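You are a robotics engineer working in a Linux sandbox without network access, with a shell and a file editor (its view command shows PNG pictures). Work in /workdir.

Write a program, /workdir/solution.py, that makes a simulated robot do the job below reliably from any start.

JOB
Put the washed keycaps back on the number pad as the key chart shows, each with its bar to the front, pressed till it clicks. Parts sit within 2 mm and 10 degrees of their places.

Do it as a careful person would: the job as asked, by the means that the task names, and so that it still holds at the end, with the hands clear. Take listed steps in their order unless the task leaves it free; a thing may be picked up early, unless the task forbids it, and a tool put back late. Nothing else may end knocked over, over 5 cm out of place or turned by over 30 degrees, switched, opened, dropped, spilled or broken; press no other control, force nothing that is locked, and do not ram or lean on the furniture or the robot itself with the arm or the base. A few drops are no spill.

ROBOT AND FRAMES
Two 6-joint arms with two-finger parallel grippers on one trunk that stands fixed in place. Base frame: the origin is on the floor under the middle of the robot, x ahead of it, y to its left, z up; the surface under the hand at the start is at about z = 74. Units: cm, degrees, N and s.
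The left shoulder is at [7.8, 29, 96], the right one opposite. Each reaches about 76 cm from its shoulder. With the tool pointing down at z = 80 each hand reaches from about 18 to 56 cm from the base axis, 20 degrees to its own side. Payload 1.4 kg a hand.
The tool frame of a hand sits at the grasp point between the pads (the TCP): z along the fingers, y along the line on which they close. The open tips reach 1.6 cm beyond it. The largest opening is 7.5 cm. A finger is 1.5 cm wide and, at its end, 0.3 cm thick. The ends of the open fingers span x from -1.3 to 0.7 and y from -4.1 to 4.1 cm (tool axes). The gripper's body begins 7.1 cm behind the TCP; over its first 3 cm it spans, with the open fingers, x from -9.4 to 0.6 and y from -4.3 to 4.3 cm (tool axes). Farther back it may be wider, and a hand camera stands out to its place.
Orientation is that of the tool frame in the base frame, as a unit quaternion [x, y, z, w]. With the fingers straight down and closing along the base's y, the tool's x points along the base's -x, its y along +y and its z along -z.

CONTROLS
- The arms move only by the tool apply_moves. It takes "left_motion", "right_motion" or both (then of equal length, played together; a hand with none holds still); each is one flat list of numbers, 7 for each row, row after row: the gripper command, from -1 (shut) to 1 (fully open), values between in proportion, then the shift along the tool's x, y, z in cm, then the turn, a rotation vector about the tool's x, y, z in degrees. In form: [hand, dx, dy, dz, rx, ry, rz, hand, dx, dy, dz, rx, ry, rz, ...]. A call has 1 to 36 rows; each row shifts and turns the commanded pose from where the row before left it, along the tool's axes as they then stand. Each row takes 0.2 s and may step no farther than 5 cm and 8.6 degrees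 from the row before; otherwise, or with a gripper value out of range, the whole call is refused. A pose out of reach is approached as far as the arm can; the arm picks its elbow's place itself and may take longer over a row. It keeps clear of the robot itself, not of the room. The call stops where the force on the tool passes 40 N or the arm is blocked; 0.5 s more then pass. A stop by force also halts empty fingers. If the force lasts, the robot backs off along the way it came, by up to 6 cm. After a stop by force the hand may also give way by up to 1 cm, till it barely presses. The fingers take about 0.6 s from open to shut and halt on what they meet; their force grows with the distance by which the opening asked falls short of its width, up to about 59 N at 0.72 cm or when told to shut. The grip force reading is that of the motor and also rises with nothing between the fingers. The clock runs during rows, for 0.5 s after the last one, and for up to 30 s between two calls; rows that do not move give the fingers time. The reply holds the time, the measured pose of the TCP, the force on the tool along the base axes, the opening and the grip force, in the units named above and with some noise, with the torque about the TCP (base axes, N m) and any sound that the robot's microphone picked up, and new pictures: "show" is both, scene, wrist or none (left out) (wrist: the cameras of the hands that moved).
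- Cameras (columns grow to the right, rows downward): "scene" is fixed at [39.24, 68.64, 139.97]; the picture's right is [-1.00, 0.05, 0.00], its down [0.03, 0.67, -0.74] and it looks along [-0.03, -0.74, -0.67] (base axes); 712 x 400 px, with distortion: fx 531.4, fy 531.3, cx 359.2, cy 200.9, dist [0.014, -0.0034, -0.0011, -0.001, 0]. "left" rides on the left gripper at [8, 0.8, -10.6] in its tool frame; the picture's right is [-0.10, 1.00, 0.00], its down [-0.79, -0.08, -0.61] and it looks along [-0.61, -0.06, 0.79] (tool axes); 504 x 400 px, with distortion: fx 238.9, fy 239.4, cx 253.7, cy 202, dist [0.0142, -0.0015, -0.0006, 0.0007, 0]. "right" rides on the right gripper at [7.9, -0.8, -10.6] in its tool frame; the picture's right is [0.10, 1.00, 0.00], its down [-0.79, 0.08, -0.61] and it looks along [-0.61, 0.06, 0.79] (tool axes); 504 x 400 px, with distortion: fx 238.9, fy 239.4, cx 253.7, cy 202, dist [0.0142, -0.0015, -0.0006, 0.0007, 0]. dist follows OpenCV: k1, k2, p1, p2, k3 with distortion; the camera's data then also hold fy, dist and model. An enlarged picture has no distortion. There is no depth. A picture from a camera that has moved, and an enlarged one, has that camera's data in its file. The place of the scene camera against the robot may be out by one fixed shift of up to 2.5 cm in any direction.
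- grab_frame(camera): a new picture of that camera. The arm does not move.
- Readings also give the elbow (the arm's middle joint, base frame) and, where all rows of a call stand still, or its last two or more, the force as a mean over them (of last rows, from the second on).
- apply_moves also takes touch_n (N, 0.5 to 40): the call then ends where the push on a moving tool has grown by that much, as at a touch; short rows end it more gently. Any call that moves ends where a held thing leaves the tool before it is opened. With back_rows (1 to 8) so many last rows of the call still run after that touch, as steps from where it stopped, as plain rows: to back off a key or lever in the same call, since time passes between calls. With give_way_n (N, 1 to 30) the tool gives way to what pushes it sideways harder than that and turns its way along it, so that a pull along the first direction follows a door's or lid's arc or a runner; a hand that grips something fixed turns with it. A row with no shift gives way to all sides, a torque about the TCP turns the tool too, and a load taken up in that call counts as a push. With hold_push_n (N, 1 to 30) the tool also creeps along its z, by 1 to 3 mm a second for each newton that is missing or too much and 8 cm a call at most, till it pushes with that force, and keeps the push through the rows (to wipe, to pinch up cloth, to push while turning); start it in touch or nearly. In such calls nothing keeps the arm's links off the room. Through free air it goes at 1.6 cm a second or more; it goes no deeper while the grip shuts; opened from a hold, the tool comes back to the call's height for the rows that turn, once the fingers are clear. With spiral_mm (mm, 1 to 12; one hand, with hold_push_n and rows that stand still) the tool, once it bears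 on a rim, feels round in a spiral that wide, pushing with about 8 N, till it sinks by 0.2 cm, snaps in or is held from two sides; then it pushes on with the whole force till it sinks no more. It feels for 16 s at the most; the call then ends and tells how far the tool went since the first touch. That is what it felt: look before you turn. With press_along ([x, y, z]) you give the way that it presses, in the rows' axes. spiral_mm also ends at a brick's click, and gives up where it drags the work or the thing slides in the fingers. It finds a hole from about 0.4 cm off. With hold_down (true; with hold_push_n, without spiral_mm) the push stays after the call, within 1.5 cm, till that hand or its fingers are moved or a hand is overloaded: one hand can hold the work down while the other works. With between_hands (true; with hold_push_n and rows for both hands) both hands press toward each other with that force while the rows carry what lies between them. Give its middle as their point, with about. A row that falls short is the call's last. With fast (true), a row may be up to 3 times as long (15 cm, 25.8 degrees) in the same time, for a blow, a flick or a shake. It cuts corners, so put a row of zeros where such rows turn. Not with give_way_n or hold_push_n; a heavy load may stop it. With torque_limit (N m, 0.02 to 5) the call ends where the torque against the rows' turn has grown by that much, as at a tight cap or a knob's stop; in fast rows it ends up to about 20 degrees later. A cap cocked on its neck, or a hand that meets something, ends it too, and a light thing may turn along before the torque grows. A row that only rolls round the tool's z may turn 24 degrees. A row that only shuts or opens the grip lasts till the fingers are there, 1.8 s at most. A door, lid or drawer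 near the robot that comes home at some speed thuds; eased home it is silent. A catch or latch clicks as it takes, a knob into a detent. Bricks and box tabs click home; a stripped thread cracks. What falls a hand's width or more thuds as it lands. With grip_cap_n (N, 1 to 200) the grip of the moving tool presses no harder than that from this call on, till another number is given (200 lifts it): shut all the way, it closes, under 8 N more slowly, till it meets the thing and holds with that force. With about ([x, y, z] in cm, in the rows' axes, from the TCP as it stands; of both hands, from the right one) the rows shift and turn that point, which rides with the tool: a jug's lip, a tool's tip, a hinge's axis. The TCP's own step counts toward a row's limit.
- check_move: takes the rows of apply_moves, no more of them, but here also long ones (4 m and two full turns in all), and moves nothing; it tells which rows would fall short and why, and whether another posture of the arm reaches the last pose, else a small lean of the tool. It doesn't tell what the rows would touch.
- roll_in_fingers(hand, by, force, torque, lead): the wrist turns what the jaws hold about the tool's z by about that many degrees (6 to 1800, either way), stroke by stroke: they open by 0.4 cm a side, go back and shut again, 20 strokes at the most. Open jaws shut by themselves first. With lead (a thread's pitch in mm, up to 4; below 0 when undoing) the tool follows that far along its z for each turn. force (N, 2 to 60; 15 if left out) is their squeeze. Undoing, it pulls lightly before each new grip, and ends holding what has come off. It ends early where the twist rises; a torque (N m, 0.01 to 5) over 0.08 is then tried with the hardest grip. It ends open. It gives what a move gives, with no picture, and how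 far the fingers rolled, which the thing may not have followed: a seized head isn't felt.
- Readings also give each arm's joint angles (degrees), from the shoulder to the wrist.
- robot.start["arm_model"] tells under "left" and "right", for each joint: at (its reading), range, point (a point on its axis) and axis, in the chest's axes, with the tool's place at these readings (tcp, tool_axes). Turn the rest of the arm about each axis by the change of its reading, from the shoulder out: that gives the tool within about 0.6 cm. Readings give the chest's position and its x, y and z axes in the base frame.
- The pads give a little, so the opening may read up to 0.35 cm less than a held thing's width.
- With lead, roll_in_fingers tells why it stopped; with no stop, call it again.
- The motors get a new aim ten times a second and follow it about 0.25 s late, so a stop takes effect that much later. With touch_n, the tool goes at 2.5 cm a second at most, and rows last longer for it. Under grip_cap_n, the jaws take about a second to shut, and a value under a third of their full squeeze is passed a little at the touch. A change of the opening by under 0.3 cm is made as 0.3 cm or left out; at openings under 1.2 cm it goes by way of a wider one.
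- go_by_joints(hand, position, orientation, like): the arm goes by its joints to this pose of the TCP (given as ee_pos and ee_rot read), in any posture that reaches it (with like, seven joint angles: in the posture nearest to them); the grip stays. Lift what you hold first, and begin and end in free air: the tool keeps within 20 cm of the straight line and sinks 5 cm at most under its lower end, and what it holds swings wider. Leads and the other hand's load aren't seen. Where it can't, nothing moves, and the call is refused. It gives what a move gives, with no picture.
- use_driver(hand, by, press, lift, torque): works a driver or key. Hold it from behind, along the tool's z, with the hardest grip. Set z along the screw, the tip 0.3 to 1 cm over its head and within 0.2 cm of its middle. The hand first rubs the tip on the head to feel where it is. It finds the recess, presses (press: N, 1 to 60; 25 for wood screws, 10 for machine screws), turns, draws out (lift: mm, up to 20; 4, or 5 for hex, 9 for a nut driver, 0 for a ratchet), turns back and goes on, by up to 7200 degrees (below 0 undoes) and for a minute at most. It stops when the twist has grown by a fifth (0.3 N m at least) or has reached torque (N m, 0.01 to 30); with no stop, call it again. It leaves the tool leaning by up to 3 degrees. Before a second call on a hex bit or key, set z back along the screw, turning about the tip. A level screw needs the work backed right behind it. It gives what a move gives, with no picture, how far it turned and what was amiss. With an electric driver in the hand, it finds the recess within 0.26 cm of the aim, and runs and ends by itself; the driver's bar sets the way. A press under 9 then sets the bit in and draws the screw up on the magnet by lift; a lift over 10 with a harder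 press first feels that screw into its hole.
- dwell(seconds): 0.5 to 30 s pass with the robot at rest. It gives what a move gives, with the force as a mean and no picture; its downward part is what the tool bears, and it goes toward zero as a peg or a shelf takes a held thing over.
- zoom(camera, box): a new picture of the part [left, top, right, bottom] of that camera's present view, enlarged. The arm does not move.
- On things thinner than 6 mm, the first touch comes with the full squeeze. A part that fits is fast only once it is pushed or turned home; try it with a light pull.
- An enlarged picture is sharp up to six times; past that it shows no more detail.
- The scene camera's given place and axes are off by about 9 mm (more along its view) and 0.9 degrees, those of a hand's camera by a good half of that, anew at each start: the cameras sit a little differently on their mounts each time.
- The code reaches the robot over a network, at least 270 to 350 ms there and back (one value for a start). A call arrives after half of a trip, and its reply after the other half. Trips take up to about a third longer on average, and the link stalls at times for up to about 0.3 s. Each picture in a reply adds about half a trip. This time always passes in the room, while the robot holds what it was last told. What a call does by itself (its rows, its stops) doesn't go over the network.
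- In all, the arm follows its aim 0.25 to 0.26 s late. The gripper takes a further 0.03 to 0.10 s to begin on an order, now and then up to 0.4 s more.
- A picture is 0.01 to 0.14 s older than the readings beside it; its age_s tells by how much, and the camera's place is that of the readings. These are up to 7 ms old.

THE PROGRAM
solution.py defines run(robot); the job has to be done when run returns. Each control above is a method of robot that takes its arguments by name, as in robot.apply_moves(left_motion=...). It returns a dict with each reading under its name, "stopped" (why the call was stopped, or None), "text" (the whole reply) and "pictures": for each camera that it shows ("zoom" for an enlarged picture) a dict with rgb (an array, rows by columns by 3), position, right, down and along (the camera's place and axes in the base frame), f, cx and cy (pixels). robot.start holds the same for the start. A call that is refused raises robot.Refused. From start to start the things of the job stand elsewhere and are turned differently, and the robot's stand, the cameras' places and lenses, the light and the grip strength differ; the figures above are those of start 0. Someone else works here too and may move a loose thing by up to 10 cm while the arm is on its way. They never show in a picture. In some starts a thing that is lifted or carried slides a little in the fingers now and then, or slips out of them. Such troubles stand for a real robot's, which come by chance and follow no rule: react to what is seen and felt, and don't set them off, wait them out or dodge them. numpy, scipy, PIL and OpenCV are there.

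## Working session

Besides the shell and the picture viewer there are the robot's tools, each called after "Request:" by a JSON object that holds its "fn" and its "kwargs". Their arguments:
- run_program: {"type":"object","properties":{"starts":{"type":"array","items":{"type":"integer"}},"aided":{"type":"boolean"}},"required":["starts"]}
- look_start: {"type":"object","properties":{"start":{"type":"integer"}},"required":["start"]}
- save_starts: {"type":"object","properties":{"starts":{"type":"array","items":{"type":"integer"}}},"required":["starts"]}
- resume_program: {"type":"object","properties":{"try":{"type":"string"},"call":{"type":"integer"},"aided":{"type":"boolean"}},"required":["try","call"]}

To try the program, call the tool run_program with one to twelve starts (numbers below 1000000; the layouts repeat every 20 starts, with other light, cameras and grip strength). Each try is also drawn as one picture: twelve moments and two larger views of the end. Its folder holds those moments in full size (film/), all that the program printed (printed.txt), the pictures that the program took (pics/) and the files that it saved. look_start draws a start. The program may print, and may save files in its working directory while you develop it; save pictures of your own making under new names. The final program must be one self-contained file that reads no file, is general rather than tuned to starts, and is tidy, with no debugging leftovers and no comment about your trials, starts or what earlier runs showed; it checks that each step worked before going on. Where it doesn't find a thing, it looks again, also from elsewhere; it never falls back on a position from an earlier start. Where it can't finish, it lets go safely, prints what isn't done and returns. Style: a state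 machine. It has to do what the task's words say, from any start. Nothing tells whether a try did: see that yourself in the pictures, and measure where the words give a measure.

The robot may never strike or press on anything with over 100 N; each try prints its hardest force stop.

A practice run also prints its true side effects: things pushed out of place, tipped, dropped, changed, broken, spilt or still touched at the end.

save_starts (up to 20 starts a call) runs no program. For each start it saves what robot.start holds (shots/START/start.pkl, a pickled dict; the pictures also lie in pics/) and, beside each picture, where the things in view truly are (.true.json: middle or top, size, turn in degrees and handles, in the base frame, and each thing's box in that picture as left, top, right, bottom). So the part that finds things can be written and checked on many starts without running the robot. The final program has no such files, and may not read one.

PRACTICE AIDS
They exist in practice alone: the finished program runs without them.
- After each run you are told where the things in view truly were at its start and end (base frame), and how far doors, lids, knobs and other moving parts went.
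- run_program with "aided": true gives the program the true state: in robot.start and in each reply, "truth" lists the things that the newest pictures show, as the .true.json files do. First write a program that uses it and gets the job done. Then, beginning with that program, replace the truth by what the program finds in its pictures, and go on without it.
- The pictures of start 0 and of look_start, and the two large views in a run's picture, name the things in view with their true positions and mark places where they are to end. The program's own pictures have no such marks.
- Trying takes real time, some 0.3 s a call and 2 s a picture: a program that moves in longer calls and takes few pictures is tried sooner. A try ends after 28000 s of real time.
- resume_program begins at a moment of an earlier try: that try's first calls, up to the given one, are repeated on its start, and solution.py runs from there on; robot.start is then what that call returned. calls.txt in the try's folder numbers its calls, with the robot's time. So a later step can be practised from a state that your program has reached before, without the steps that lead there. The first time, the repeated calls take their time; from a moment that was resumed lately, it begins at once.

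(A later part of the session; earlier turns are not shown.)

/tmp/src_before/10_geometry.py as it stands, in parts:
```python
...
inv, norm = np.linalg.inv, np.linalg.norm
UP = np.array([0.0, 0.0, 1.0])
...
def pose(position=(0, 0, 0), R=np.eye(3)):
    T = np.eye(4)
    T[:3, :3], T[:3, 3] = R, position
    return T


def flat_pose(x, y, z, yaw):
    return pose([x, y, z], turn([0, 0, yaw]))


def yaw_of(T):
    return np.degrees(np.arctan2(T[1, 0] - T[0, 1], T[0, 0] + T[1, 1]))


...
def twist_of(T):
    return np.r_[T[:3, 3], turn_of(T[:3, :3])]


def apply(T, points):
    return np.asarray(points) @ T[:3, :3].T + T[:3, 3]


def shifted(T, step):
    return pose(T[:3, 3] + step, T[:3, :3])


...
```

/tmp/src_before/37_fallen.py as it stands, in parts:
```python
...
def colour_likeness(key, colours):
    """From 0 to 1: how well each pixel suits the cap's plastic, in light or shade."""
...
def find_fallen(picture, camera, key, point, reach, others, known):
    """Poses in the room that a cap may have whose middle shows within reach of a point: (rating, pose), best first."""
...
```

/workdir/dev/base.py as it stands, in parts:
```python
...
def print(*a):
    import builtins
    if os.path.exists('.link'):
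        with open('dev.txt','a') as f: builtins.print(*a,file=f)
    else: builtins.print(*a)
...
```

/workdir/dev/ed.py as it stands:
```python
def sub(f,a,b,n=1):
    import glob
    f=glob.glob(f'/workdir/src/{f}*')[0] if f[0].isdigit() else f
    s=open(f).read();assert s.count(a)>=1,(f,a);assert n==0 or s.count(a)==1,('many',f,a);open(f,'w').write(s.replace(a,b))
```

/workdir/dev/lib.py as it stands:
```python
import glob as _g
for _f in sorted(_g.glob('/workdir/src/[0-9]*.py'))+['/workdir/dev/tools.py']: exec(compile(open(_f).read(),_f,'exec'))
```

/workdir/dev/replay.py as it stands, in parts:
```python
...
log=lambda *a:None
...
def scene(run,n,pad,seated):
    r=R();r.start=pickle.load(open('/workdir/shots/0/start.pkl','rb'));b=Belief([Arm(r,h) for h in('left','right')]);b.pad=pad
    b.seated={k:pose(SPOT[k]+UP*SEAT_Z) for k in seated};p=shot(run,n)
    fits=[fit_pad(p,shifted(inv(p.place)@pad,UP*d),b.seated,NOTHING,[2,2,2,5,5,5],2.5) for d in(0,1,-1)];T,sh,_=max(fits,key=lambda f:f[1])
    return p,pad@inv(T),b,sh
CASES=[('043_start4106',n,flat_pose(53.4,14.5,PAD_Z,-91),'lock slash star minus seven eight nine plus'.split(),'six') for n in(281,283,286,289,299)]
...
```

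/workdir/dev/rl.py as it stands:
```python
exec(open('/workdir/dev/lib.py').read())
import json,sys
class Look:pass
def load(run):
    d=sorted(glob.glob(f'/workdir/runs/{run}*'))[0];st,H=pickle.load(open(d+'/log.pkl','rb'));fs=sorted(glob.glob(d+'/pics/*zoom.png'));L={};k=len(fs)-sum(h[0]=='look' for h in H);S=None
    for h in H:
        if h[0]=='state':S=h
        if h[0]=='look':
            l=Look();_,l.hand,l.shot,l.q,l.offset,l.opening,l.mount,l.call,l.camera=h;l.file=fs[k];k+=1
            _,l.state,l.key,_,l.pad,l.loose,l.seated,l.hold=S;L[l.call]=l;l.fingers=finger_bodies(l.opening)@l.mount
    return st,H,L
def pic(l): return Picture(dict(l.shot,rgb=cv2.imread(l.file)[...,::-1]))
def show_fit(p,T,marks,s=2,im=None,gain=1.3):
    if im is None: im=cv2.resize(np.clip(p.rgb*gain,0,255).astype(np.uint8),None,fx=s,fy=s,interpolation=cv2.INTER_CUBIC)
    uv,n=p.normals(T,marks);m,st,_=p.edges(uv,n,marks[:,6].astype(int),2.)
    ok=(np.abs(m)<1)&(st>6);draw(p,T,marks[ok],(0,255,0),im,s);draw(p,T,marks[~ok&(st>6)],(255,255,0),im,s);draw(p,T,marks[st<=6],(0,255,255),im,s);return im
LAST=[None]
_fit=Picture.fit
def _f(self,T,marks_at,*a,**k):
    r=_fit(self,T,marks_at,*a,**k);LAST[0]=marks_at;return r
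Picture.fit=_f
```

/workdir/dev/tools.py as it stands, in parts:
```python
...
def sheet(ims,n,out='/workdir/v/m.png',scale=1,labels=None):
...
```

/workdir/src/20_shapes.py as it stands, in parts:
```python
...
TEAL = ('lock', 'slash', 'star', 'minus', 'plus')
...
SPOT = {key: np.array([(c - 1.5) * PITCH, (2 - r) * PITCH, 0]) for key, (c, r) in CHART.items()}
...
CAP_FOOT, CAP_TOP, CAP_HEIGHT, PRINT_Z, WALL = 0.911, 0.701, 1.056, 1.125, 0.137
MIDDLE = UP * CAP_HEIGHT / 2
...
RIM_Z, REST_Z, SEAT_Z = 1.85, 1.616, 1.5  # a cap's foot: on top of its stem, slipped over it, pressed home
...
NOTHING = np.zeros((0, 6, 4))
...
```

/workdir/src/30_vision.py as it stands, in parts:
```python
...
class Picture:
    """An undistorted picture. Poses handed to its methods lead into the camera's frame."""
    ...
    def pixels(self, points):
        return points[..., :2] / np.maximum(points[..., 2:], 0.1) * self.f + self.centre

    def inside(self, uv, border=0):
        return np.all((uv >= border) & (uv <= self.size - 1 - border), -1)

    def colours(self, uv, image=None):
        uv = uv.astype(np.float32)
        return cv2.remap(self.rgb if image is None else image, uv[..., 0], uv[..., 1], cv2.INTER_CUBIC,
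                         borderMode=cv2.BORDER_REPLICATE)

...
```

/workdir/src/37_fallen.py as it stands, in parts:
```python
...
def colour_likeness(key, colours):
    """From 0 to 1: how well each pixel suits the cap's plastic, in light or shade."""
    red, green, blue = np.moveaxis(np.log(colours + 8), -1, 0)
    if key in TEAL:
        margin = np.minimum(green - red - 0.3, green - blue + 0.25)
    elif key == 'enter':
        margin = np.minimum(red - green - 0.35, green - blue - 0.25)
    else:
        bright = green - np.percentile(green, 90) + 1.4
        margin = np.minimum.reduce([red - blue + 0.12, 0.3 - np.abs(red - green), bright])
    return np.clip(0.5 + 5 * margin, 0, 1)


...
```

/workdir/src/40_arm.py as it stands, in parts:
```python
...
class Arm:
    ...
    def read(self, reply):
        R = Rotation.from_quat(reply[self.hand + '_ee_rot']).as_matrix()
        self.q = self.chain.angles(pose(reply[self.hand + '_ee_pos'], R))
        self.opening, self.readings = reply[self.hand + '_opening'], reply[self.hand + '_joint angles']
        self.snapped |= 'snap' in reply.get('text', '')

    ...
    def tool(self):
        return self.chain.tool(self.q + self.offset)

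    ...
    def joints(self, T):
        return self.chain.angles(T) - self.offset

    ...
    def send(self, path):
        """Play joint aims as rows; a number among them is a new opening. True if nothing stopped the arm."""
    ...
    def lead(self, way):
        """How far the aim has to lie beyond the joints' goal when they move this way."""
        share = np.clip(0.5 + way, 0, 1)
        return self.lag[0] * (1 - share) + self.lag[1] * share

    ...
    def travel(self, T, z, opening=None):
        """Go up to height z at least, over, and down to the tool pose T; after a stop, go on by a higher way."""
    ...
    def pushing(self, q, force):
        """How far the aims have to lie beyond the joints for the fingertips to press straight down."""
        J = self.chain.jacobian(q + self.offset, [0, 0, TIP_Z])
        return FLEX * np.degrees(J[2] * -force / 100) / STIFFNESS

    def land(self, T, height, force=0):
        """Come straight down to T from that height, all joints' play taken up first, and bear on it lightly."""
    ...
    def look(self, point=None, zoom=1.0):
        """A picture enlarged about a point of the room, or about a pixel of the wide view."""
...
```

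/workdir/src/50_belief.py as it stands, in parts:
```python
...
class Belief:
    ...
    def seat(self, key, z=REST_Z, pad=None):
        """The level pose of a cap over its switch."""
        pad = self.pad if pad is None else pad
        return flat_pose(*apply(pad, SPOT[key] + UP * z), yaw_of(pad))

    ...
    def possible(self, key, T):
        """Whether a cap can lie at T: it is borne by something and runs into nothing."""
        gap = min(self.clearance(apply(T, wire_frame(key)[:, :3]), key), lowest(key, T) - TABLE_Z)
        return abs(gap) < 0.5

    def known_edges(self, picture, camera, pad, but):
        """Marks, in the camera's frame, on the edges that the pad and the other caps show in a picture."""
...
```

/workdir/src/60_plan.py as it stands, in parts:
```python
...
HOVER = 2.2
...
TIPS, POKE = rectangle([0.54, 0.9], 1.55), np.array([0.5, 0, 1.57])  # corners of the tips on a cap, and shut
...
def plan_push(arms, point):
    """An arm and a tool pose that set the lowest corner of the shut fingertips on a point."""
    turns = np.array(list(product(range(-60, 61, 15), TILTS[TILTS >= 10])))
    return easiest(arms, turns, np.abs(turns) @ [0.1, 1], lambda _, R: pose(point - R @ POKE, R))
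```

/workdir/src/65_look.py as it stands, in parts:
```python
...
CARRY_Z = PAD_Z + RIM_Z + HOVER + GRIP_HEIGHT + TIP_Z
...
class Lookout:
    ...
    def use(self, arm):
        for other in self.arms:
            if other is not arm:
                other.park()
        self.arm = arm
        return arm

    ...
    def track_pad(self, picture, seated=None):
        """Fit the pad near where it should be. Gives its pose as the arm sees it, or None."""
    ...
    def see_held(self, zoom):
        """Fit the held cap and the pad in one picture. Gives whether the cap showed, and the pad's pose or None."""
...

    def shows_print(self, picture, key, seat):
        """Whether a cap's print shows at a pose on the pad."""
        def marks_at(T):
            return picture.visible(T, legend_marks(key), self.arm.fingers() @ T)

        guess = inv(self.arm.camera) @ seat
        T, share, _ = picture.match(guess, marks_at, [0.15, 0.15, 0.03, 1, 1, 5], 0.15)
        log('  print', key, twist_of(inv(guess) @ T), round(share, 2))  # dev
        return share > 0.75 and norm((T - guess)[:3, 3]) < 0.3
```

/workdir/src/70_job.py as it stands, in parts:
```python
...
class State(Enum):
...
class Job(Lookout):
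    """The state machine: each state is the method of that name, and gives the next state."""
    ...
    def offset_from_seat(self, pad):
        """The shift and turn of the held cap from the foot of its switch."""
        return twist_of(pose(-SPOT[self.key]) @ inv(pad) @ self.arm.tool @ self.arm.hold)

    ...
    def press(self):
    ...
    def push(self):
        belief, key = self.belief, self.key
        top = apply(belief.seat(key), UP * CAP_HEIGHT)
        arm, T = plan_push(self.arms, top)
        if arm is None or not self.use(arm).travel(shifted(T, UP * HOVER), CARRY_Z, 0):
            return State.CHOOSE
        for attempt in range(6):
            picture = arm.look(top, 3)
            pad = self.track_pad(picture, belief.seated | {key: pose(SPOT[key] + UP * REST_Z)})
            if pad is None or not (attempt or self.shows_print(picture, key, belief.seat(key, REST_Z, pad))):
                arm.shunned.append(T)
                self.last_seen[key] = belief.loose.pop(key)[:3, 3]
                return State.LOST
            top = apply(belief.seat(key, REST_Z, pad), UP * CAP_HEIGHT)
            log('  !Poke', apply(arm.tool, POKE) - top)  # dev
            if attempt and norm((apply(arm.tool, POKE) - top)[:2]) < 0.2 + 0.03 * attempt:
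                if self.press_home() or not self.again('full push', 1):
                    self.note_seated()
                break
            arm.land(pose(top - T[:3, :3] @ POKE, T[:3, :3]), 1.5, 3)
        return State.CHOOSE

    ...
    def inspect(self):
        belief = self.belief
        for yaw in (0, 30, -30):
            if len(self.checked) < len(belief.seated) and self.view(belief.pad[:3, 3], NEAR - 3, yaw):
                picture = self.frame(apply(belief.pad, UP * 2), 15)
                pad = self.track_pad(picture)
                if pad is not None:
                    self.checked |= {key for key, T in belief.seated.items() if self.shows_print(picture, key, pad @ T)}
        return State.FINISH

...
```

```bash
cd /workdir; ls runs | tail -30; cat dev/replay.py | head -80; cat dev/tools.py; cat dev/sab.py; cat dev/exp.sh
```

```text
041_start1212
041_start1313
041_start1414
041_start1515
041_start1618
041_start1719
042_start2000
042_start2101
042_start2202
042_start2303
042_start2404
042_start2507
042_start2608
042_start2709
042_start2810
042_start2911
042_start3016
042_start3117
043_start4005
043_start4106
043_start4212
043_start4313
043_start4414
043_start4515
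043_start4618
043_start4719
043_start4800
043_start4903
043_start5007
043_start5109
exec(open('/workdir/dev/lib.py').read())
import json,sys
log=lambda *a:None
def shot(run,n):
    d=glob.glob(f'/workdir/runs/{run}*')[0];j=json.load(open(f'{d}/pics/{n:03}_zoom.json'));j['rgb']=cv2.imread(f'{d}/pics/{n:03}_zoom.png')[...,::-1];return Picture(j)
class R:pass
def scene(run,n,pad,seated):
    r=R();r.start=pickle.load(open('/workdir/shots/0/start.pkl','rb'));b=Belief([Arm(r,h) for h in('left','right')]);b.pad=pad
    b.seated={k:pose(SPOT[k]+UP*SEAT_Z) for k in seated};p=shot(run,n)
    fits=[fit_pad(p,shifted(inv(p.place)@pad,UP*d),b.seated,NOTHING,[2,2,2,5,5,5],2.5) for d in(0,1,-1)];T,sh,_=max(fits,key=lambda f:f[1])
    return p,pad@inv(T),b,sh
CASES=[('043_start4106',n,flat_pose(53.4,14.5,PAD_Z,-91),'lock slash star minus seven eight nine plus'.split(),'six') for n in(281,283,286,289,299)]
CASES+=[('043_start5007',n,flat_pose(49.9,4.1,PAD_Z,174),['minus'],'star') for n in(110,116,119,130)]


import pickle, os, glob, builtins, time
np.set_printoptions(precision=2,suppress=True,linewidth=200)
def log(*a):
    if os.path.exists('.link'):
        with open('dev.txt','a') as f: builtins.print(*a,file=f)
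    else: builtins.print(*a)
def sheet(ims,n,out='/workdir/v/m.png',scale=1,labels=None):
    H=max(i.shape[0] for i in ims);W=max(i.shape[1] for i in ims);T=[]
    for k,i in enumerate(ims):
        t=np.zeros((H,W,3),np.uint8);t[:i.shape[0],:i.shape[1]]=np.clip(i if i.ndim==3 else i[...,None],0,255)
        t=cv2.resize(t,None,fx=scale,fy=scale,interpolation=cv2.INTER_AREA)
        if labels is not None: cv2.putText(t,str(labels[k]),(2,12),0,0.45,(255,255,0),1)
        T.append(t)
    while len(T)%n:T.append(T[0]*0)
    cv2.imwrite(out,np.vstack([np.hstack(T[i:i+n]) for i in range(0,len(T),n)])[...,::-1])
def draw(v,T,P,col=(0,255,0),im=None,s=1):
    if im is None: im=cv2.resize(np.clip(v.rgb*1.3,0,255).astype(np.uint8),None,fx=s,fy=s,interpolation=cv2.INTER_CUBIC)
    for u in (v.pixels(apply(T,P[:,:3]))+.5)*s-.5:
        if np.abs(u).max()<5000: cv2.circle(im,tuple(np.round(u*16).astype(int)),8,col,-1,cv2.LINE_AA,4)
    return im
def read(r,h): return pose(r[h+'_ee_pos'],Rotation.from_quat(r[h+'_ee_rot']).as_matrix())
HIST=[];CALLS=[0]
def dev_move(a,r,steps):
    CALLS[0]+=1
    HIST.append(('move',a.hand,np.array([q for g,q in steps]),a.q.copy(),a.offset.copy(),{k:v for k,v in r.items() if k not in('pictures','text','truth')}))
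    extra=[l for l in r['text'].split('\n') if not l.startswith(('left_','right_','chest','clock','left joints','right joints','truth','stops so far'))]
    if extra:log('   TEXT',CALLS[0],extra)
def dev_settle(a):
    CALLS[0]+=1
    HIST.append(('move',a.hand,np.array([a.aim]),a.q.copy(),a.offset.copy(),{'stopped':None,a.hand+'_opening':a.opening}))
def dev_look(a,shot):
    CALLS[0]+=1
    HIST.append(('look',a.hand,{k:v for k,v in shot.items() if k!='rgb'},a.q.copy(),a.offset.copy(),a.opening,a.mount.copy(),CALLS[0],a.camera))
def truth(r):
    return {t['name'].split()[0]:t for t in r.get('truth',[])}
def dev_state(j,state):
    b=j.belief
    HIST.append(('state',state.name,j.key,CALLS[0],b.pad.copy(),dict(b.loose),dict(b.seated),j.arm.hold))
    HIST.append(('job',CALLS[0],state.name,freeze(j)))
    log(CALLS[0],state.name,j.key,round(time.time()-T0))
def dev_fault():
    import traceback;log(traceback.format_exc())
def dev_release(j):
    a,b=j.arm,j.belief
    if j.key not in b.seated:return
    p=a.look(apply(b.pad,SPOT[j.key]*.7+UP*2.5),2.7)
    T,sh,cov=fit_pad(p,inv(a.camera)@b.pad,b.seated,a.fingers(),[1,1,1,2,2,3],.8)
    U,sh2,_=fit_cap(p,j.key,T@b.seated[j.key],a.fingers(),[.3,.3,.3,5,5,5],.2)
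    log('  AFTER',twist_of(pose(-SPOT[j.key])@inv(T)@U),round(sh,2),round(sh2,2))
def freeze(j):
    import copy
    def f(v):
        if isinstance(v,Arm):return('ARM',v.hand)
        if isinstance(v,Plan):return('PLAN',[f(x) for x in v])
        if isinstance(v,(list,tuple)):return type(v)(f(x) for x in v)
        if isinstance(v,State):return('STATE',v.name)
        if isinstance(v,dict) and any(isinstance(k,Arm) for k in v):return('BYARM',{k.hand:x for k,x in v.items()})
        return copy.deepcopy(v)
    d=lambda o:{k:f(v) for k,v in vars(o).items() if k not in('robot','wide','chain','belief','arms')}
    return d(j),d(j.belief),[d(a) for a in j.arms]
def thaw(robot,run,call,last=True):
    st,H=pickle.load(open(sorted(glob.glob(f'/workdir/runs/{run}*'))[0]+'/log.pkl','rb'))
    now=robot.start;robot.start=st;j=Job(robot);A={a.hand:a for a in j.arms}
    _,_,state,(dj,db,da)=[h for h in H if h[0]=='job' and h[1]==call][-1 if last else 0]
    def g(v):
        if isinstance(v,tuple) and len(v)==2 and isinstance(v[0],str):
            if v[0]=='ARM':return A[v[1]]
            if v[0]=='PLAN':return Plan(*[g(x) for x in v[1]])
            if v[0]=='STATE':return State[v[1]]
            if v[0]=='BYARM':return{A[k]:x for k,x in v[1].items()}
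        if isinstance(v,(list,tuple)):return type(v)(g(x) for x in v)
        return v
    for o,d in zip([j,j.belief]+j.arms,[dj,db]+da):
        for k,v in d.items():setattr(o,k,g(v))
    CALLS[0]=call;return j,State[state]
def old_arm(robot,run,call,hand='left'):
    st,H=pickle.load(open(sorted(glob.glob(f'/workdir/runs/{run}*'))[0]+'/log.pkl','rb'));robot.start=st;a=Arm(robot,hand)
    for h in [h for h in H if h[0] in('move','look')][:call]:
        if h[1]!=hand:continue
        a.q,a.offset=h[3],h[4]
        if h[0]=='move':a.aim=h[2][-1] if not h[5]['stopped'] else h[3];a.opening=h[5][hand+'_opening']
        else:a.mount=h[6]
    CALLS[0]=call;return a
T0=time.time()
if 'Job' in globals():
  _run=run
  def run(robot):
    try:globals().get('experiment',_run)(robot)
    except Exception:
        import traceback;log(traceback.format_exc());raise
    finally:
        pickle.dump(({k:v for k,v in robot.start.items()},HIST),open('log.pkl','wb'));log('END',CALLS[0],round(time.time()-T0))
def experiment(robot):
    rng=np.random.default_rng(int(abs(robot.start['left_ee_pos'][0])*1000+abs(robot.start['right_ee_pos'][1])*100));done=set();carry=Job.carry
    def sab(j):
        a=j.arm
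        if j.key not in done and j.plan.goal is None:
            done.add(j.key)
            if rng.random()<0.6:
                G=shifted(j.belief.seat(j.key,RIM_Z)@inv(a.hold),UP*HOVER);f=min(1,rng.uniform(.3,1.15))
                q=a.q+(a.joints(G)-a.q)*f;T=a.chain.tool(q+a.offset);T[2,3]=CARRY_Z;T[:2,3]+=rng.normal(0,.6,2)
                a.travel(T,CARRY_Z);log('  !Sabotage',round(f,2));a.send([a.opening+1.2,a.opening+1.2,0,0])
        return carry(j)
    Job.carry=sab;Job(robot).run()
cd /workdir; cat src/[0-9]*.py dev/tools.py - > solution.py; python3 -c "import solution"
```

```bash
cd /workdir; cat runs/043_start4106/printed.txt | tail -30; cat runs/043_start5007/printed.txt | tail -30; sed -n 90,140p runs/043_start5007/calls.txt | cut -c1-260; ls runs/043_start5007
```

```text
The cap "six" slipped out of the fingers.
Not done, not on the pad: six.
The cap "star" slipped out of the fingers.
The cap "one" slipped out of the fingers.
The cap "one" slipped out of the fingers.
Not done, on the pad, but no click was heard: star.
90 120.8 s go_by_joints
91 122.6 s apply_moves
92 122.9 s zoom
93 123.4 s zoom
94 123.9 s zoom
95 125.3 s zoom
96 127.0 s zoom
97 140.7 s zoom
98 147.4 s apply_moves
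99 147.7 s zoom
100 150.8 s apply_moves
101 151.1 s zoom
102 153.8 s apply_moves
103 156.7 s apply_moves
104 159.6 s apply_moves
105 162.2 s apply_moves
106 163.2 s go_by_joints
107 164.8 s apply_moves
108 165.1 s zoom
109 168.1 s apply_moves
110 168.4 s zoom
111 171.2 s apply_moves
112 174.0 s apply_moves
113 177.0 s apply_moves
114 179.5 s apply_moves
115 180.5 s go_by_joints
116 185.8 s apply_moves
117 186.8 s go_by_joints
118 191.4 s apply_moves
119 191.7 s zoom
120 194.9 s apply_moves
121 195.2 s zoom
122 198.2 s apply_moves
123 198.5 s zoom
124 200.7 s apply_moves
125 204.9 s apply_moves
126 205.2 s zoom
127 208.7 s apply_moves
128 208.9 s zoom
129 210.2 s apply_moves
130 213.2 s apply_moves
131 216.2 s apply_moves
132 218.2 s apply_moves
133 223.6 s apply_moves
134 224.6 s go_by_joints
135 228.4 s apply_moves
136 228.7 s zoom
137 232.0 s apply_moves
138 232.2 s zoom
139 234.4 s apply_moves
140 237.6 s apply_moves
calls.txt
film
film.png
pics
printed.txt
solution.py
```

```bash
cd /workdir; grep -h -B2 -A3 'Poke' runs/04[12]*/dev.txt | grep -E 'Poke|print|PRESS' | cut -c1-120 | head -120
```

```text
  print lock [-0.01 -0.03  0.01 -0.34 -0.24  0.21] 1.0
  !Poke [0.09 0.09 2.08]
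  !Poke [ 0.01 -0.12  0.09]
  PRESS 22 True
  print three [ 0.01 -0.08 -0.01 -0.39  0.07 -0.07] 1.0
  !Poke [-0.05  0.23  2.16]
  !Poke [ 0.07  0.   -0.03]
  PRESS 32 False
  print three [ 0.01 -0.08 -0.01 -0.34  0.2  -0.02] 1.0
  !Poke [-0.05 -0.06  1.48]
  !Poke [-0.06 -0.07 -0.02]
  PRESS 32 False
  print lock [ 0.01  0.01  0.    0.27  0.12 -1.97] 0.99
  !Poke [-0.28 -0.3   1.97]
  !Poke [0.11 0.18 0.14]
  PRESS 22 True
  print two [-0.03  0.    0.    0.05 -0.07 -2.28] 1.0
  !Poke [-0.54 -0.14  2.2 ]
  !Poke [0.05 0.02 0.08]
  PRESS 26 True
  print minus [-0.    0.04 -0.01  0.13 -0.21  4.7 ] 1.0
  !Poke [-0.04 -0.05  2.05]
  !Poke [-0.06  0.05  0.07]
  PRESS 17 True
  print nine [-0.02  0.03  0.01 -0.04  0.2   2.88] 1.0
  !Poke [0.04 0.03 2.24]
  !Poke [ 0.19 -0.13  0.08]
  !Poke [ 0.08 -0.1   0.06]
  PRESS 22 True
  print one [-0.   -0.04  0.01 -0.29 -0.17 -3.59] 1.0
  !Poke [ 0.08 -0.17  2.13]
  !Poke [ 0.24 -0.16  0.08]
  !Poke [ 0.2  -0.23  0.09]
  !Poke [ 0.27 -0.28  0.08]
  !Poke [ 0.27 -0.21  0.09]
  !Poke [ 0.28 -0.3   0.07]
  print one [ 0.    0.03  0.01 -0.29 -0.19 -3.76] 1.0
  !Poke [-0.21 -0.64  0.77]
  !Poke [ 0.09 -0.1   0.09]
  PRESS 22 True
  print star [0.01 0.04 0.01 0.35 0.34 2.2 ] 1.0
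  !Poke [ 0.11 -0.34  1.98]
  !Poke [0.05 0.24 0.09]
  !Poke [-0.23 -0.02  0.09]
  PRESS 26 True
  print seven [-0.01  0.02  0.01 -0.11 -0.09 -0.96] 1.0
  !Poke [-0.02 -0.19  2.18]
  !Poke [0.16 0.15 0.09]
  PRESS 26 True
  print six [-0.03 -0.01  0.    0.06  0.25  4.5 ] 1.0
  !Poke [ 0.04 -0.26  2.15]
  !Poke [0.1  0.04 0.08]
  PRESS 26 True
  print five [ 0.03 -0.    0.01 -0.06  0.13 -2.58] 1.0
  !Poke [-0.06 -0.03  2.06]
  !Poke [0.3  0.08 0.11]
  !Poke [ 0.17 -0.05  0.12]
  PRESS 26 True
  print nine [ 0.02  0.03  0.    0.02  0.17 -1.74] 1.0
  !Poke [0.13 0.07 2.34]
  !Poke [ 0.07 -0.04  0.08]
  PRESS 17 True
  print zero [-0.03  0.01 -0.01  0.1  -0.29 -1.36] 1.0
  !Poke [ 0.13 -0.13  2.2 ]
  !Poke [ 0.03 -0.09  0.09]
  PRESS 22 True
```

```bash
cd /workdir; cat dev/lib.py; ls dev; cat > dev/t_white.py <<'E'
exec(open('/workdir/dev/replay.py').read())
import os
out=[]
for d in sorted(glob.glob('/workdir/runs/04[12]_*')):
    st,H=pickle.load(open(d+'/log.pkl','rb'))
    n=0;state=None;W={};F={}
    for h in H:
        if h[0]=='state':state=h
        if h[0]=='look':
            n+=1
            if state[1]!='INSERT':continue
            f=f'{d}/pics/{h[7]:03}_zoom.png'
            if not os.path.exists(f):continue
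            s=dict(h[2]);s['rgb']=cv2.imread(f)[...,::-1];p=Picture(s);cam=h[8];pad=state[4]
            T=inv(cam)@pad
            for k,S in state[6].items():
                if k in TEAL or k=='enter':continue
                uv=p.pixels(apply(T@S,np.array([[.45,.3,1.056],[-.45,.3,1.056]])))
                if p.inside(uv,3).all():W.setdefault(h[1],[]).extend(np.log(p.colours(uv[None])[0]+8))
            uv=p.pixels(apply(T,np.array([[4.25,y,1.226] for y in(-3,0,3)]+[[-4.25,y,1.226] for y in(-3,0,3)])))
            uv=uv[p.inside(uv,3)]
            if len(uv):F.setdefault(h[1],[]).extend(np.log(np.maximum(p.colours(uv[None])[0],0)+8))
    for a in W:
        w=np.array(W[a]);f=np.array(F[a]);w=w[w[:,1]>np.percentile(w[:,1],30)]
        print(d[-13:],a,len(w),'white r-b',np.percentile(w[:,0]-w[:,2],[10,50,90]),'r-g',np.median(w[:,0]-w[:,1]).round(2),'g',np.median(w[:,1]).round(2),'| frame r-b',np.percentile(f[:,0]-f[:,2],[25,50]),'g',np.median(f[:,1]).round(2))
E
python3 dev/t_white.py
```

```text
import glob as _g
for _f in sorted(_g.glob('/workdir/src/[0-9]*.py'))+['/workdir/dev/tools.py']: exec(compile(open(_f).read(),_f,'exec'))
arm0.py
ba_cap.py
ba_cap2.py
ba_cap3.py
ba_pad.py
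ba_rest.py
base.py
build.sh
build0.sh
capviews.pkl
ed.py
exp.sh
final.sh
kin.py
last.py
legends.pkl
legends.py
legends_old.pkl
lib.py
mklegends.py
mkwide.py
mont.py
replay.py
rl.py
sab.py
sab2.py
strip.py
summ.py
t_fallen.py
t_find.py
t_find2.py
t_grip.py
t_plan.py
t_plan2.py
t_read.py
t_read2.py
t_wide.py
tools.py
vis0.py
041_start1005 left 39 white r-b [-0.78  0.2   0.24] r-g 0.05 g 4.53 | frame r-b [0.13 0.19] g 4.39
041_start1106 left 101 white r-b [0.13 0.28 0.35] r-g 0.09 g 4.25 | frame r-b [0.15 0.28] g 4.23
041_start1212 right 8 white r-b [0.1  0.2  0.25] r-g 0.08 g 4.41 | frame r-b [0.19 0.28] g 4.78
041_start1212 left 63 white r-b [0.06 0.22 0.3 ] r-g 0.07 g 4.5 | frame r-b [0.15 0.25] g 4.69
041_start1313 right 53 white r-b [-0.15  0.07  0.15] r-g 0.02 g 4.26 | frame r-b [-0.13  0.12] g 4.31
041_start1313 left 22 white r-b [-0.8   0.05  0.16] r-g 0.02 g 4.01 | frame r-b [-0.01  0.12] g 4.27
041_start1414 left 25 white r-b [0.02 0.12 0.2 ] r-g 0.04 g 4.2 | frame r-b [-0.14  0.1 ] g 4.2
041_start1414 right 32 white r-b [0.04 0.18 0.21] r-g 0.07 g 4.48 | frame r-b [0.18 0.21] g 4.58
041_start1515 left 63 white r-b [0.11 0.3  0.34] r-g 0.1 g 4.61 | frame r-b [0.24 0.32] g 4.42
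041_start1515 right 36 white r-b [-0.34  0.22  0.35] r-g 0.09 g 4.23 | frame r-b [0.19 0.23] g 4.39
041_start1618 left 18 white r-b [0.23 0.36 0.38] r-g 0.13 g 4.82 | frame r-b [0.29 0.35] g 4.66
041_start1719 left 22 white r-b [-0.66  0.17  0.28] r-g 0.04 g 4.59 | frame r-b [0.04 0.25] g 4.59
041_start1719 right 19 white r-b [0.2  0.28 0.36] r-g 0.07 g 4.44 | frame r-b [0.21 0.27] g 4.43
042_start2000 left 45 white r-b [-0.66  0.18  0.28] r-g 0.04 g 4.12 | frame r-b [0.18 0.28] g 4.23
042_start2000 right 17 white r-b [-0.82  0.19  0.32] r-g 0.05 g 4.52 | frame r-b [0.21 0.29] g 4.66
042_start2101 left 39 white r-b [0.1  0.22 0.27] r-g 0.08 g 4.51 | frame r-b [0.2  0.24] g 4.55
042_start2202 right 31 white r-b [0.12 0.21 0.31] r-g 0.08 g 4.31 | frame r-b [0.06 0.21] g 4.15
042_start2202 left 29 white r-b [-0.    0.17  0.34] r-g 0.07 g 4.58 | frame r-b [0.02 0.29] g 4.62
042_start2303 right 42 white r-b [-0.68  0.24  0.42] r-g 0.09 g 4.28 | frame r-b [-0.21  0.18] g 3.89
042_start2303 left 17 white r-b [0.11 0.26 0.38] r-g 0.1 g 4.26 | frame r-b [0.1  0.29] g 4.1
042_start2404 left 60 white r-b [-0.18  0.08  0.2 ] r-g 0.02 g 4.67 | frame r-b [-0.11  0.11] g 4.64
042_start2507 left 47 white r-b [0.1  0.22 0.29] r-g 0.02 g 4.66 | frame r-b [0.05 0.21] g 4.46
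042_start2507 right 8 white r-b [-0.05  0.15  0.23] r-g 0.01 g 4.85 | frame r-b [-0.11  0.09] g 4.66
042_start2608 right 18 white r-b [0.26 0.37 0.46] r-g 0.14 g 4.63 | frame r-b [0.06 0.38] g 4.53
042_start2608 left 46 white r-b [0.1  0.39 0.44] r-g 0.15 g 4.56 | frame r-b [0.28 0.41] g 4.62
042_start2709 left 25 white r-b [-0.06  0.24  0.3 ] r-g 0.08 g 4.72 | frame r-b [0.12 0.23] g 4.47
042_start2709 right 38 white r-b [0.1  0.3  1.11] r-g 0.09 g 4.57 | frame r-b [-0.02  0.18] g 4.21
042_start2810 right 33 white r-b [-0.78  0.09  0.29] r-g -0.01 g 4.17 | frame r-b [-0.39  0.07] g 4.38
042_start2810 left 54 white r-b [0.16 0.32 0.36] r-g 0.11 g 4.69 | frame r-b [-0.03  0.25] g 4.46
042_start2911 left 53 white r-b [0.04 0.16 0.22] r-g 0.04 g 4.34 | frame r-b [-0.09  0.17] g 4.32
042_start3016 right 46 white r-b [-0.2   0.31  0.35] r-g 0.09 g 4.62 | frame r-b [0.18 0.29] g 4.53
042_start3016 left 8 white r-b [0.2  0.29 0.35] r-g 0.09 g 4.25 | frame r-b [0.33 0.38] g 4.26
042_start3117 left 61 white r-b [-0.09  0.3   0.41] r-g 0.1 g 4.03 | frame r-b [0.27 0.33] g 4.09
```

```bash
cd /workdir; cat > dev/t_six.py <<'E'
exec(open('/workdir/dev/replay.py').read())
ims=[]
for run,n,pad,seated,key in CASES:
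    p,cam,b,sh=scene(run,n,pad,seated)
    ims+=[p.rgb*1.3,255*colour_likeness(key,p.rgb)]
sheet(ims[:10],4,scale=.7)
E
python3 dev/t_six.py; cat dev/t_fallen.py | head -40
```

```text
exec(open('/workdir/dev/rl.py').read())
log=lambda *a:None
def bel(l,pad):
    b=Belief.__new__(Belief);b.pad=pad;b.loose={};b.seated=l.seated;return b
def best(b,p,l,key,pt,reach):
    F=find_fallen(p,l.camera,key,pt,reach,l.fingers,b.known_edges(p,l.camera,b.pad,key))
    return next(((r,T) for r,T in F if b.possible(key,T)),(-99,np.eye(4)))
P={'eight':([48.9,15.1,76.5],138),'star':([51,15.1,77.4],0),'plus':([44,19.2,74.5],180),'nine':([41.5,12.9,74.5],180),'minus':([32.3,33,74.5],180),'six':([38.5,17.8,74.8],103)}
st,H,L=load('030');rng=np.random.default_rng(0)
for c,l in L.items():
    p=pic(l);xyz,lean=P[l.key];pad=flat_pose(48.7,13.0,PAD_Z-.1,94)
    if xyz[2]>76:
        T,sh,_=fit_pad(p,inv(l.camera)@pad,l.seated,l.fingers,[1,1,1,2,2,3],.6);pad=l.camera@T;print('pad',round(sh,2),end=' ')
    r,T=best(bel(l,pad),p,l,l.key,np.array(xyz)+np.r_[rng.uniform(-1,1,2),0],2.)
    print(c,l.key,lean,f"{r:.0f} {apply(T,MIDDLE)-xyz} {lean_of(T):.0f}")
for run,calls in(('027_start20',(328,)),('028',(213,216,247,250))):
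  st,H,L=load(run)
  for c in calls:
    l=L[c];p=pic(l);C=inv(l.camera);T,sh,_=fit_pad(p,C@l.pad,l.seated,l.fingers,[1,1,1,3,3,3],1.5);pad=l.camera@T
    for key in ('eight','star','enter','zero'):
        out=[];t=time.time()
        for x,y in product((-3.3,3.3),(-3.8,3.8)):
            r,T=best(bel(l,pad),p,l,key,apply(pad,[x,y,2.2]),3.9);out.append(f"{r:.0f} {apply(inv(pad)@T,MIDDLE).round(1)} {lean_of(T):.0f}" if r>-99 else '-')
        print(run,c,round(sh,2),key,' | '.join(out),round(time.time()-t),flush=True)
```

View /workdir/v/m.png

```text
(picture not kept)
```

```bash
cd /workdir; cat > dev/e1.py <<'E'
exec(open('/workdir/dev/ed.py').read())
sub('37',"red - blue + 0.12, 0.3 - np.abs(red - green), bright","red - blue + 0.36, 0.36 - np.abs(red - green), bright")
E
python3 dev/e1.py
cat > dev/t_six2.py <<'E'
exec(open('/workdir/dev/replay.py').read())
ims=[]
for run,n,pad,seated,key in CASES:
    p,cam,b,sh=scene(run,n,pad,seated)
    known=b.known_edges(p,cam,b.pad,key)
    pt=apply(b.seat(key),MIDDLE)+[.7,-.5,-.5];t=time.time()
    F=find_fallen(p,cam,key,pt,3.1,NOTHING,known)
    r,T=next(((r,T) for r,T in F if b.possible(key,T)),(-99,np.eye(4)))
    print(run,n,round(sh,2),round(r),twist_of(inv(b.seat(key))@T),round(time.time()-t,1))
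    ims+=[p.rgb*1.3,255*colour_likeness(key,p.rgb)]
sheet(ims[:6],3,scale=.7)
E
python3 dev/t_six2.py
```

```text
043_start4106 281 0.95 52 [ 0.12 -0.71  0.4   6.47 26.48  2.63] 2.1
043_start4106 283 0.94 51 [ 0.12 -0.73  0.43  6.47 26.71  2.71] 2.2
043_start4106 286 0.93 50 [ 0.16 -0.76  0.47  6.36 26.32  2.64] 1.8
043_start4106 289 0.93 53 [ 0.16 -0.77  0.48  6.37 26.27  2.57] 2.3
043_start4106 299 0.94 46 [ 0.11 -0.77  0.42  6.49 26.31  2.21] 1.9
043_start5007 110 0.93 51 [-0.1   0.01 -0.07 -0.05  1.26 10.01] 1.6
043_start5007 116 0.88 51 [-0.09  0.01 -0.05  0.02  0.81 10.09] 1.9
043_start5007 119 0.85 35 [-0.09  0.02 -0.04  0.08  1.09 10.43] 1.8
043_start5007 130 0.86 34 [0.02 0.03 0.06 0.6  0.72 6.24] 1.6
```

```bash
cd /workdir; timeout 550 python3 dev/t_fallen.py 2>&1 | cut -c1-170
```

```text
300 plus 180 100 [-0.15 -0.3  -0.13] 180
301 nine 180 71 [-0.43 -0.28 -0.01] 179
302 six 103 33 [-0.2  -0.23 -0.33] 105
304 plus 180 102 [ 0.05 -0.31 -0.  ] 180
305 nine 180 66 [-0.19 -0.28 -0.07] 179
306 six 103 55 [-0.01 -0.22 -0.08] 102
pad 0.79 308 eight 138 56 [-0.32 -0.26 -0.13] 138
309 plus 180 108 [-0.2  -0.09 -0.12] 179
310 nine 180 68 [-0.45 -0.08 -0.11] 179
311 six 103 64 [-0.29  0.05 -0.19] 101
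pad 0.76 313 eight 138 53 [-0.27 -0.5  -0.05] 137
pad 0.77 314 star 0 46 [-0.28 -0.64 -0.18] 1
pad 0.78 316 eight 138 35 [-0.11 -0.38  0.  ] 138
pad 0.68 317 star 0 44 [-0.08 -0.47 -0.13] 1
319 minus 180 70 [ 0.   -0.05 -0.19] 178
321 minus 180 70 [ 0.02 -0.34 -0.16] 179
027_start20 328 0.99 eight 24 [-0.9  0.   2. ] 1 | 13 [-0.8  1.3  3.1] 180 | 8 [ 2.2 -6.7  1.2] 104 | 15 [-0.9  1.6  2.6] 180 7
027_start20 328 0.99 star 9 [-0.  -6.7  1.3] 102 | 0 [0.4 2.8 3.3] 66 | 8 [ 0.6 -6.7  1.1] 102 | 10 [1.  4.4 1.8] 0 7
027_start20 328 0.99 enter 9 [-0.1 -6.8  1.3] 102 | - | 26 [ 2.7 -3.4  3.1] 164 | - 14
027_start20 328 0.99 zero 64 [-1.9 -3.8  2. ] 1 | -6 [0.1 2.4 2. ] 0 | 11 [ 2.3 -6.9  0.9] 0 | -7 [0.1 1.9 2.5] 0 14
028 213 0.92 eight 1 [-2.6 -1.5  2.8] 102 | 6 [-2.9  0.   2.2] 1 | 55 [ 1.8 -0.1  2.3] 138 | 53 [ 1.8 -0.1  2.3] 138 7
028 213 0.92 star 8 [-3.1 -5.   3.2] 102 | - | 7 [ 4.3 -4.3  2.9] 102 | 6 [4.2 7.1 1.5] 103 6
028 213 0.92 enter 8 [-3.  -5.6  3.9] 102 | -2 [-6.2  8.3  1.9] 94 | 12 [ 2.7 -1.7  3.8] 101 | 2 [2.7 7.6 0.9] 103 13
028 213 0.92 zero 19 [-1.9 -3.7  2.1] 180 | 5 [-1.7  0.4  3.1] 1 | 25 [1.8 0.1 2.6] 133 | 53 [1.6 0.6 3.5] 131 14
028 216 0.93 eight 1 [-1.1 -2.1  2.4] 1 | 25 [-1.   0.2  2.3] 1 | 48 [ 1.8 -0.2  2.3] 138 | 44 [ 1.8 -0.1  2.4] 138 8
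028 216 0.93 star -6 [-1.5 -5.5  4.2] 83 | 7 [-4.9  6.8  1.2] 102 | 7 [ 2.9 -5.2  3.2] 102 | - 5
028 216 0.93 enter -9 [-2.1 -5.7  4.3] 102 | 7 [-4.5  6.9  1.2] 102 | 21 [ 2.1 -2.   4.1] 61 | 26 [ 1.9 -0.2  4.4] 62 13
028 216 0.93 zero 14 [-2.  -3.2  3. ] 63 | 6 [-3.2 -0.2  3.6] 1 | - | 18 [1.2 0.5 3.7] 122 14
028 247 0.85 eight 7 [-2.7  0.2  2.5] 0 | 7 [-2.5  0.7  3.1] 1 | 63 [ 1.8 -0.2  2.3] 138 | 64 [ 1.8 -0.1  2.3] 138 8
028 247 0.85 star 3 [ 0.1 -4.6  1.9] 85 | 7 [-5.3  6.   2.2] 0 | 38 [ 1.6 -2.3  3. ] 1 | 40 [6.5 5.1 0.5] 45 7
028 247 0.85 enter 3 [-5.6 -2.3  2.3] 102 | 2 [-5.1  5.   2.5] 102 | 9 [ 3.3 -1.3  3.7] 102 | -91 [6.2 4.7 1. ] 179 13
028 247 0.85 zero - | -0 [-0.6  1.   3.8] 115 | -12 [ 1.6 -0.   2.8] 102 | 39 [1.9 0.4 2.7] 140 14
028 250 0.87 eight 2 [-1.1 -1.9  2.5] 0 | -2 [-3.   3.8  1.9] 135 | 47 [ 1.8 -0.1  2.3] 138 | 46 [ 1.8 -0.1  2.3] 138 8
028 250 0.87 star 1 [-4.1 -2.5  2.1] 102 | 6 [-4.2  7.1  1. ] 102 | 51 [ 1.7 -2.3  3. ] 1 | 44 [5.9 5.4 2. ] 135 6
028 250 0.87 enter 4 [ 0.6 -5.2  3.5] 102 | 8 [-4.3  7.2  1. ] 102 | -3 [ 2.5 -3.4  3.4] 78 | 6 [ 2.5 -0.1  4.3] 86 14
028 250 0.87 zero 6 [-1.9 -2.2  2.3] 2 | -7 [-1.6  3.5  1.6] 0 | - | 38 [1.8 0.1 2.5] 131 15
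```

```bash
cd /workdir; cat > dev/e2.py <<'E'
exec(open('/workdir/dev/ed.py').read())
sub('65','''    def shows_print(self, picture, key, seat):
        """Whether a cap's print shows at a pose on the pad."""''','''    def print_turn(self, picture, key, seat):
        """By how much a cap's print is turned from a pose on the pad; None if it doesn't show there."""''')
sub('65',"        return share > 0.75 and norm((T - guess)[:3, 3]) < 0.3","        return yaw_of(inv(guess) @ T) if share > 0.75 and norm((T - guess)[:3, 3]) < 0.3 else None")
sub('70',"self.checked |= {key for key, T in belief.seated.items() if self.shows_print(picture, key, pad @ T)}",
"""turns = {key: self.print_turn(picture, key, pad @ T) for key, T in belief.seated.items()}
                    self.checked |= {key for key, yaw in turns.items() if yaw is not None and abs(yaw) < 10}""")
sub('70',"not (attempt or self.shows_print(picture, key, belief.seat(key, REST_Z, pad)))","not (attempt or self.print_turn(picture, key, belief.seat(key, REST_Z, pad)) is not None)")
E
python3 dev/e2.py
cat > dev/sab3.py <<'E'
def experiment(robot):
    rng=np.random.default_rng(int(abs(robot.start['left_ee_pos'][0])*1000+abs(robot.start['right_ee_pos'][1])*100));done=set();press=Job.press;push=Job.push;turned=set()
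    def sab(j):
        a=j.arm
        if j.key not in done and not a.snapped:
            done.add(j.key);turned.add(j.key)
            _,pad=j.see_held(3.2)
            if pad is not None:
                yaw=j.offset_from_seat(pad)[5];want=rng.choice([-1,1])*rng.uniform(9,14)
                C=a.tool@a.hold;T=a.chain.tool(a.aim+a.offset);c=C[:3,3]
                path=[a.joints(pose(c)@flat_pose(0,0,0,(want-yaw)*f)@pose(-c)@T) for f in(.33,.66,1,1)]
                a.hold=None;a.send(path);log('  !Sabotage',round(yaw,1),round(want,1))
                j.belief.loose[j.key]=j.belief.seat(j.key);return State.RELEASE
        return press(j)
    def tw(j):
        if j.key not in turned:return push(j)
        turned.discard(j.key)
        belief,key=j.belief,j.key
        top=apply(belief.seat(key),UP*CAP_HEIGHT)
        arm,T=plan_push(j.arms,top)
        last=None
        for k in range(3):
            op,force=[(0,4),(0.55,4),(0,12),(0.55,12)][rng.integers(4)]
            j.use(arm).travel(shifted(T,UP*HOVER),CARRY_Z if k==0 else T[2,3]+HOVER,op)
            picture=arm.look(top,3);pad=j.track_pad(picture,belief.seated|{key:pose(SPOT[key]+UP*REST_Z)})
            if pad is None:break
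            yaw=j.print_turn(picture,key,belief.seat(key,REST_Z,pad))
            if last:log('  TW',key,last,'->',None if yaw is None else round(yaw,1),'pad',round(yaw_of(belief.pad),1),arm.snapped)
            else:log('  TW0',key,yaw)
            if yaw is None or abs(yaw)<3.5 or k==2:break
            for attempt in range(4):
                top=apply(belief.seat(key,REST_Z,pad),UP*CAP_HEIGHT)
                if attempt and norm((apply(arm.tool,POKE)-top)[:2])<0.2:break
                arm.land(pose(top-T[:3,:3]@POKE,T[:3,:3]),1.5,3)
                p=j.track_pad(arm.look(top,3),belief.seated|{key:pose(SPOT[key]+UP*REST_Z)});pad=pad if p is None else p
            U=arm.tool;c=apply(U,POKE);q0=arm.q;pu=arm.pushing(q0,force)
            qs=[arm.joints(pose(c)@flat_pose(0,0,0,-yaw*f)@pose(-c)@U)+pu for f in(0,0,.33,.66,1,1)]
            ld=arm.lead(qs[-1]-q0)
            arm.send([q+ld for q in qs]+[qs[-1]-pu])
            last=(op,force,round(yaw,1),round(yaw_of(arm.tool@inv(U)),1),round(yaw_of(belief.pad),1))
        return push(j)
    Job.press=sab;Job.push=tw;Job(robot).run()
E
bash dev/exp.sh < dev/sab3.py
```

```text
(no output)
```

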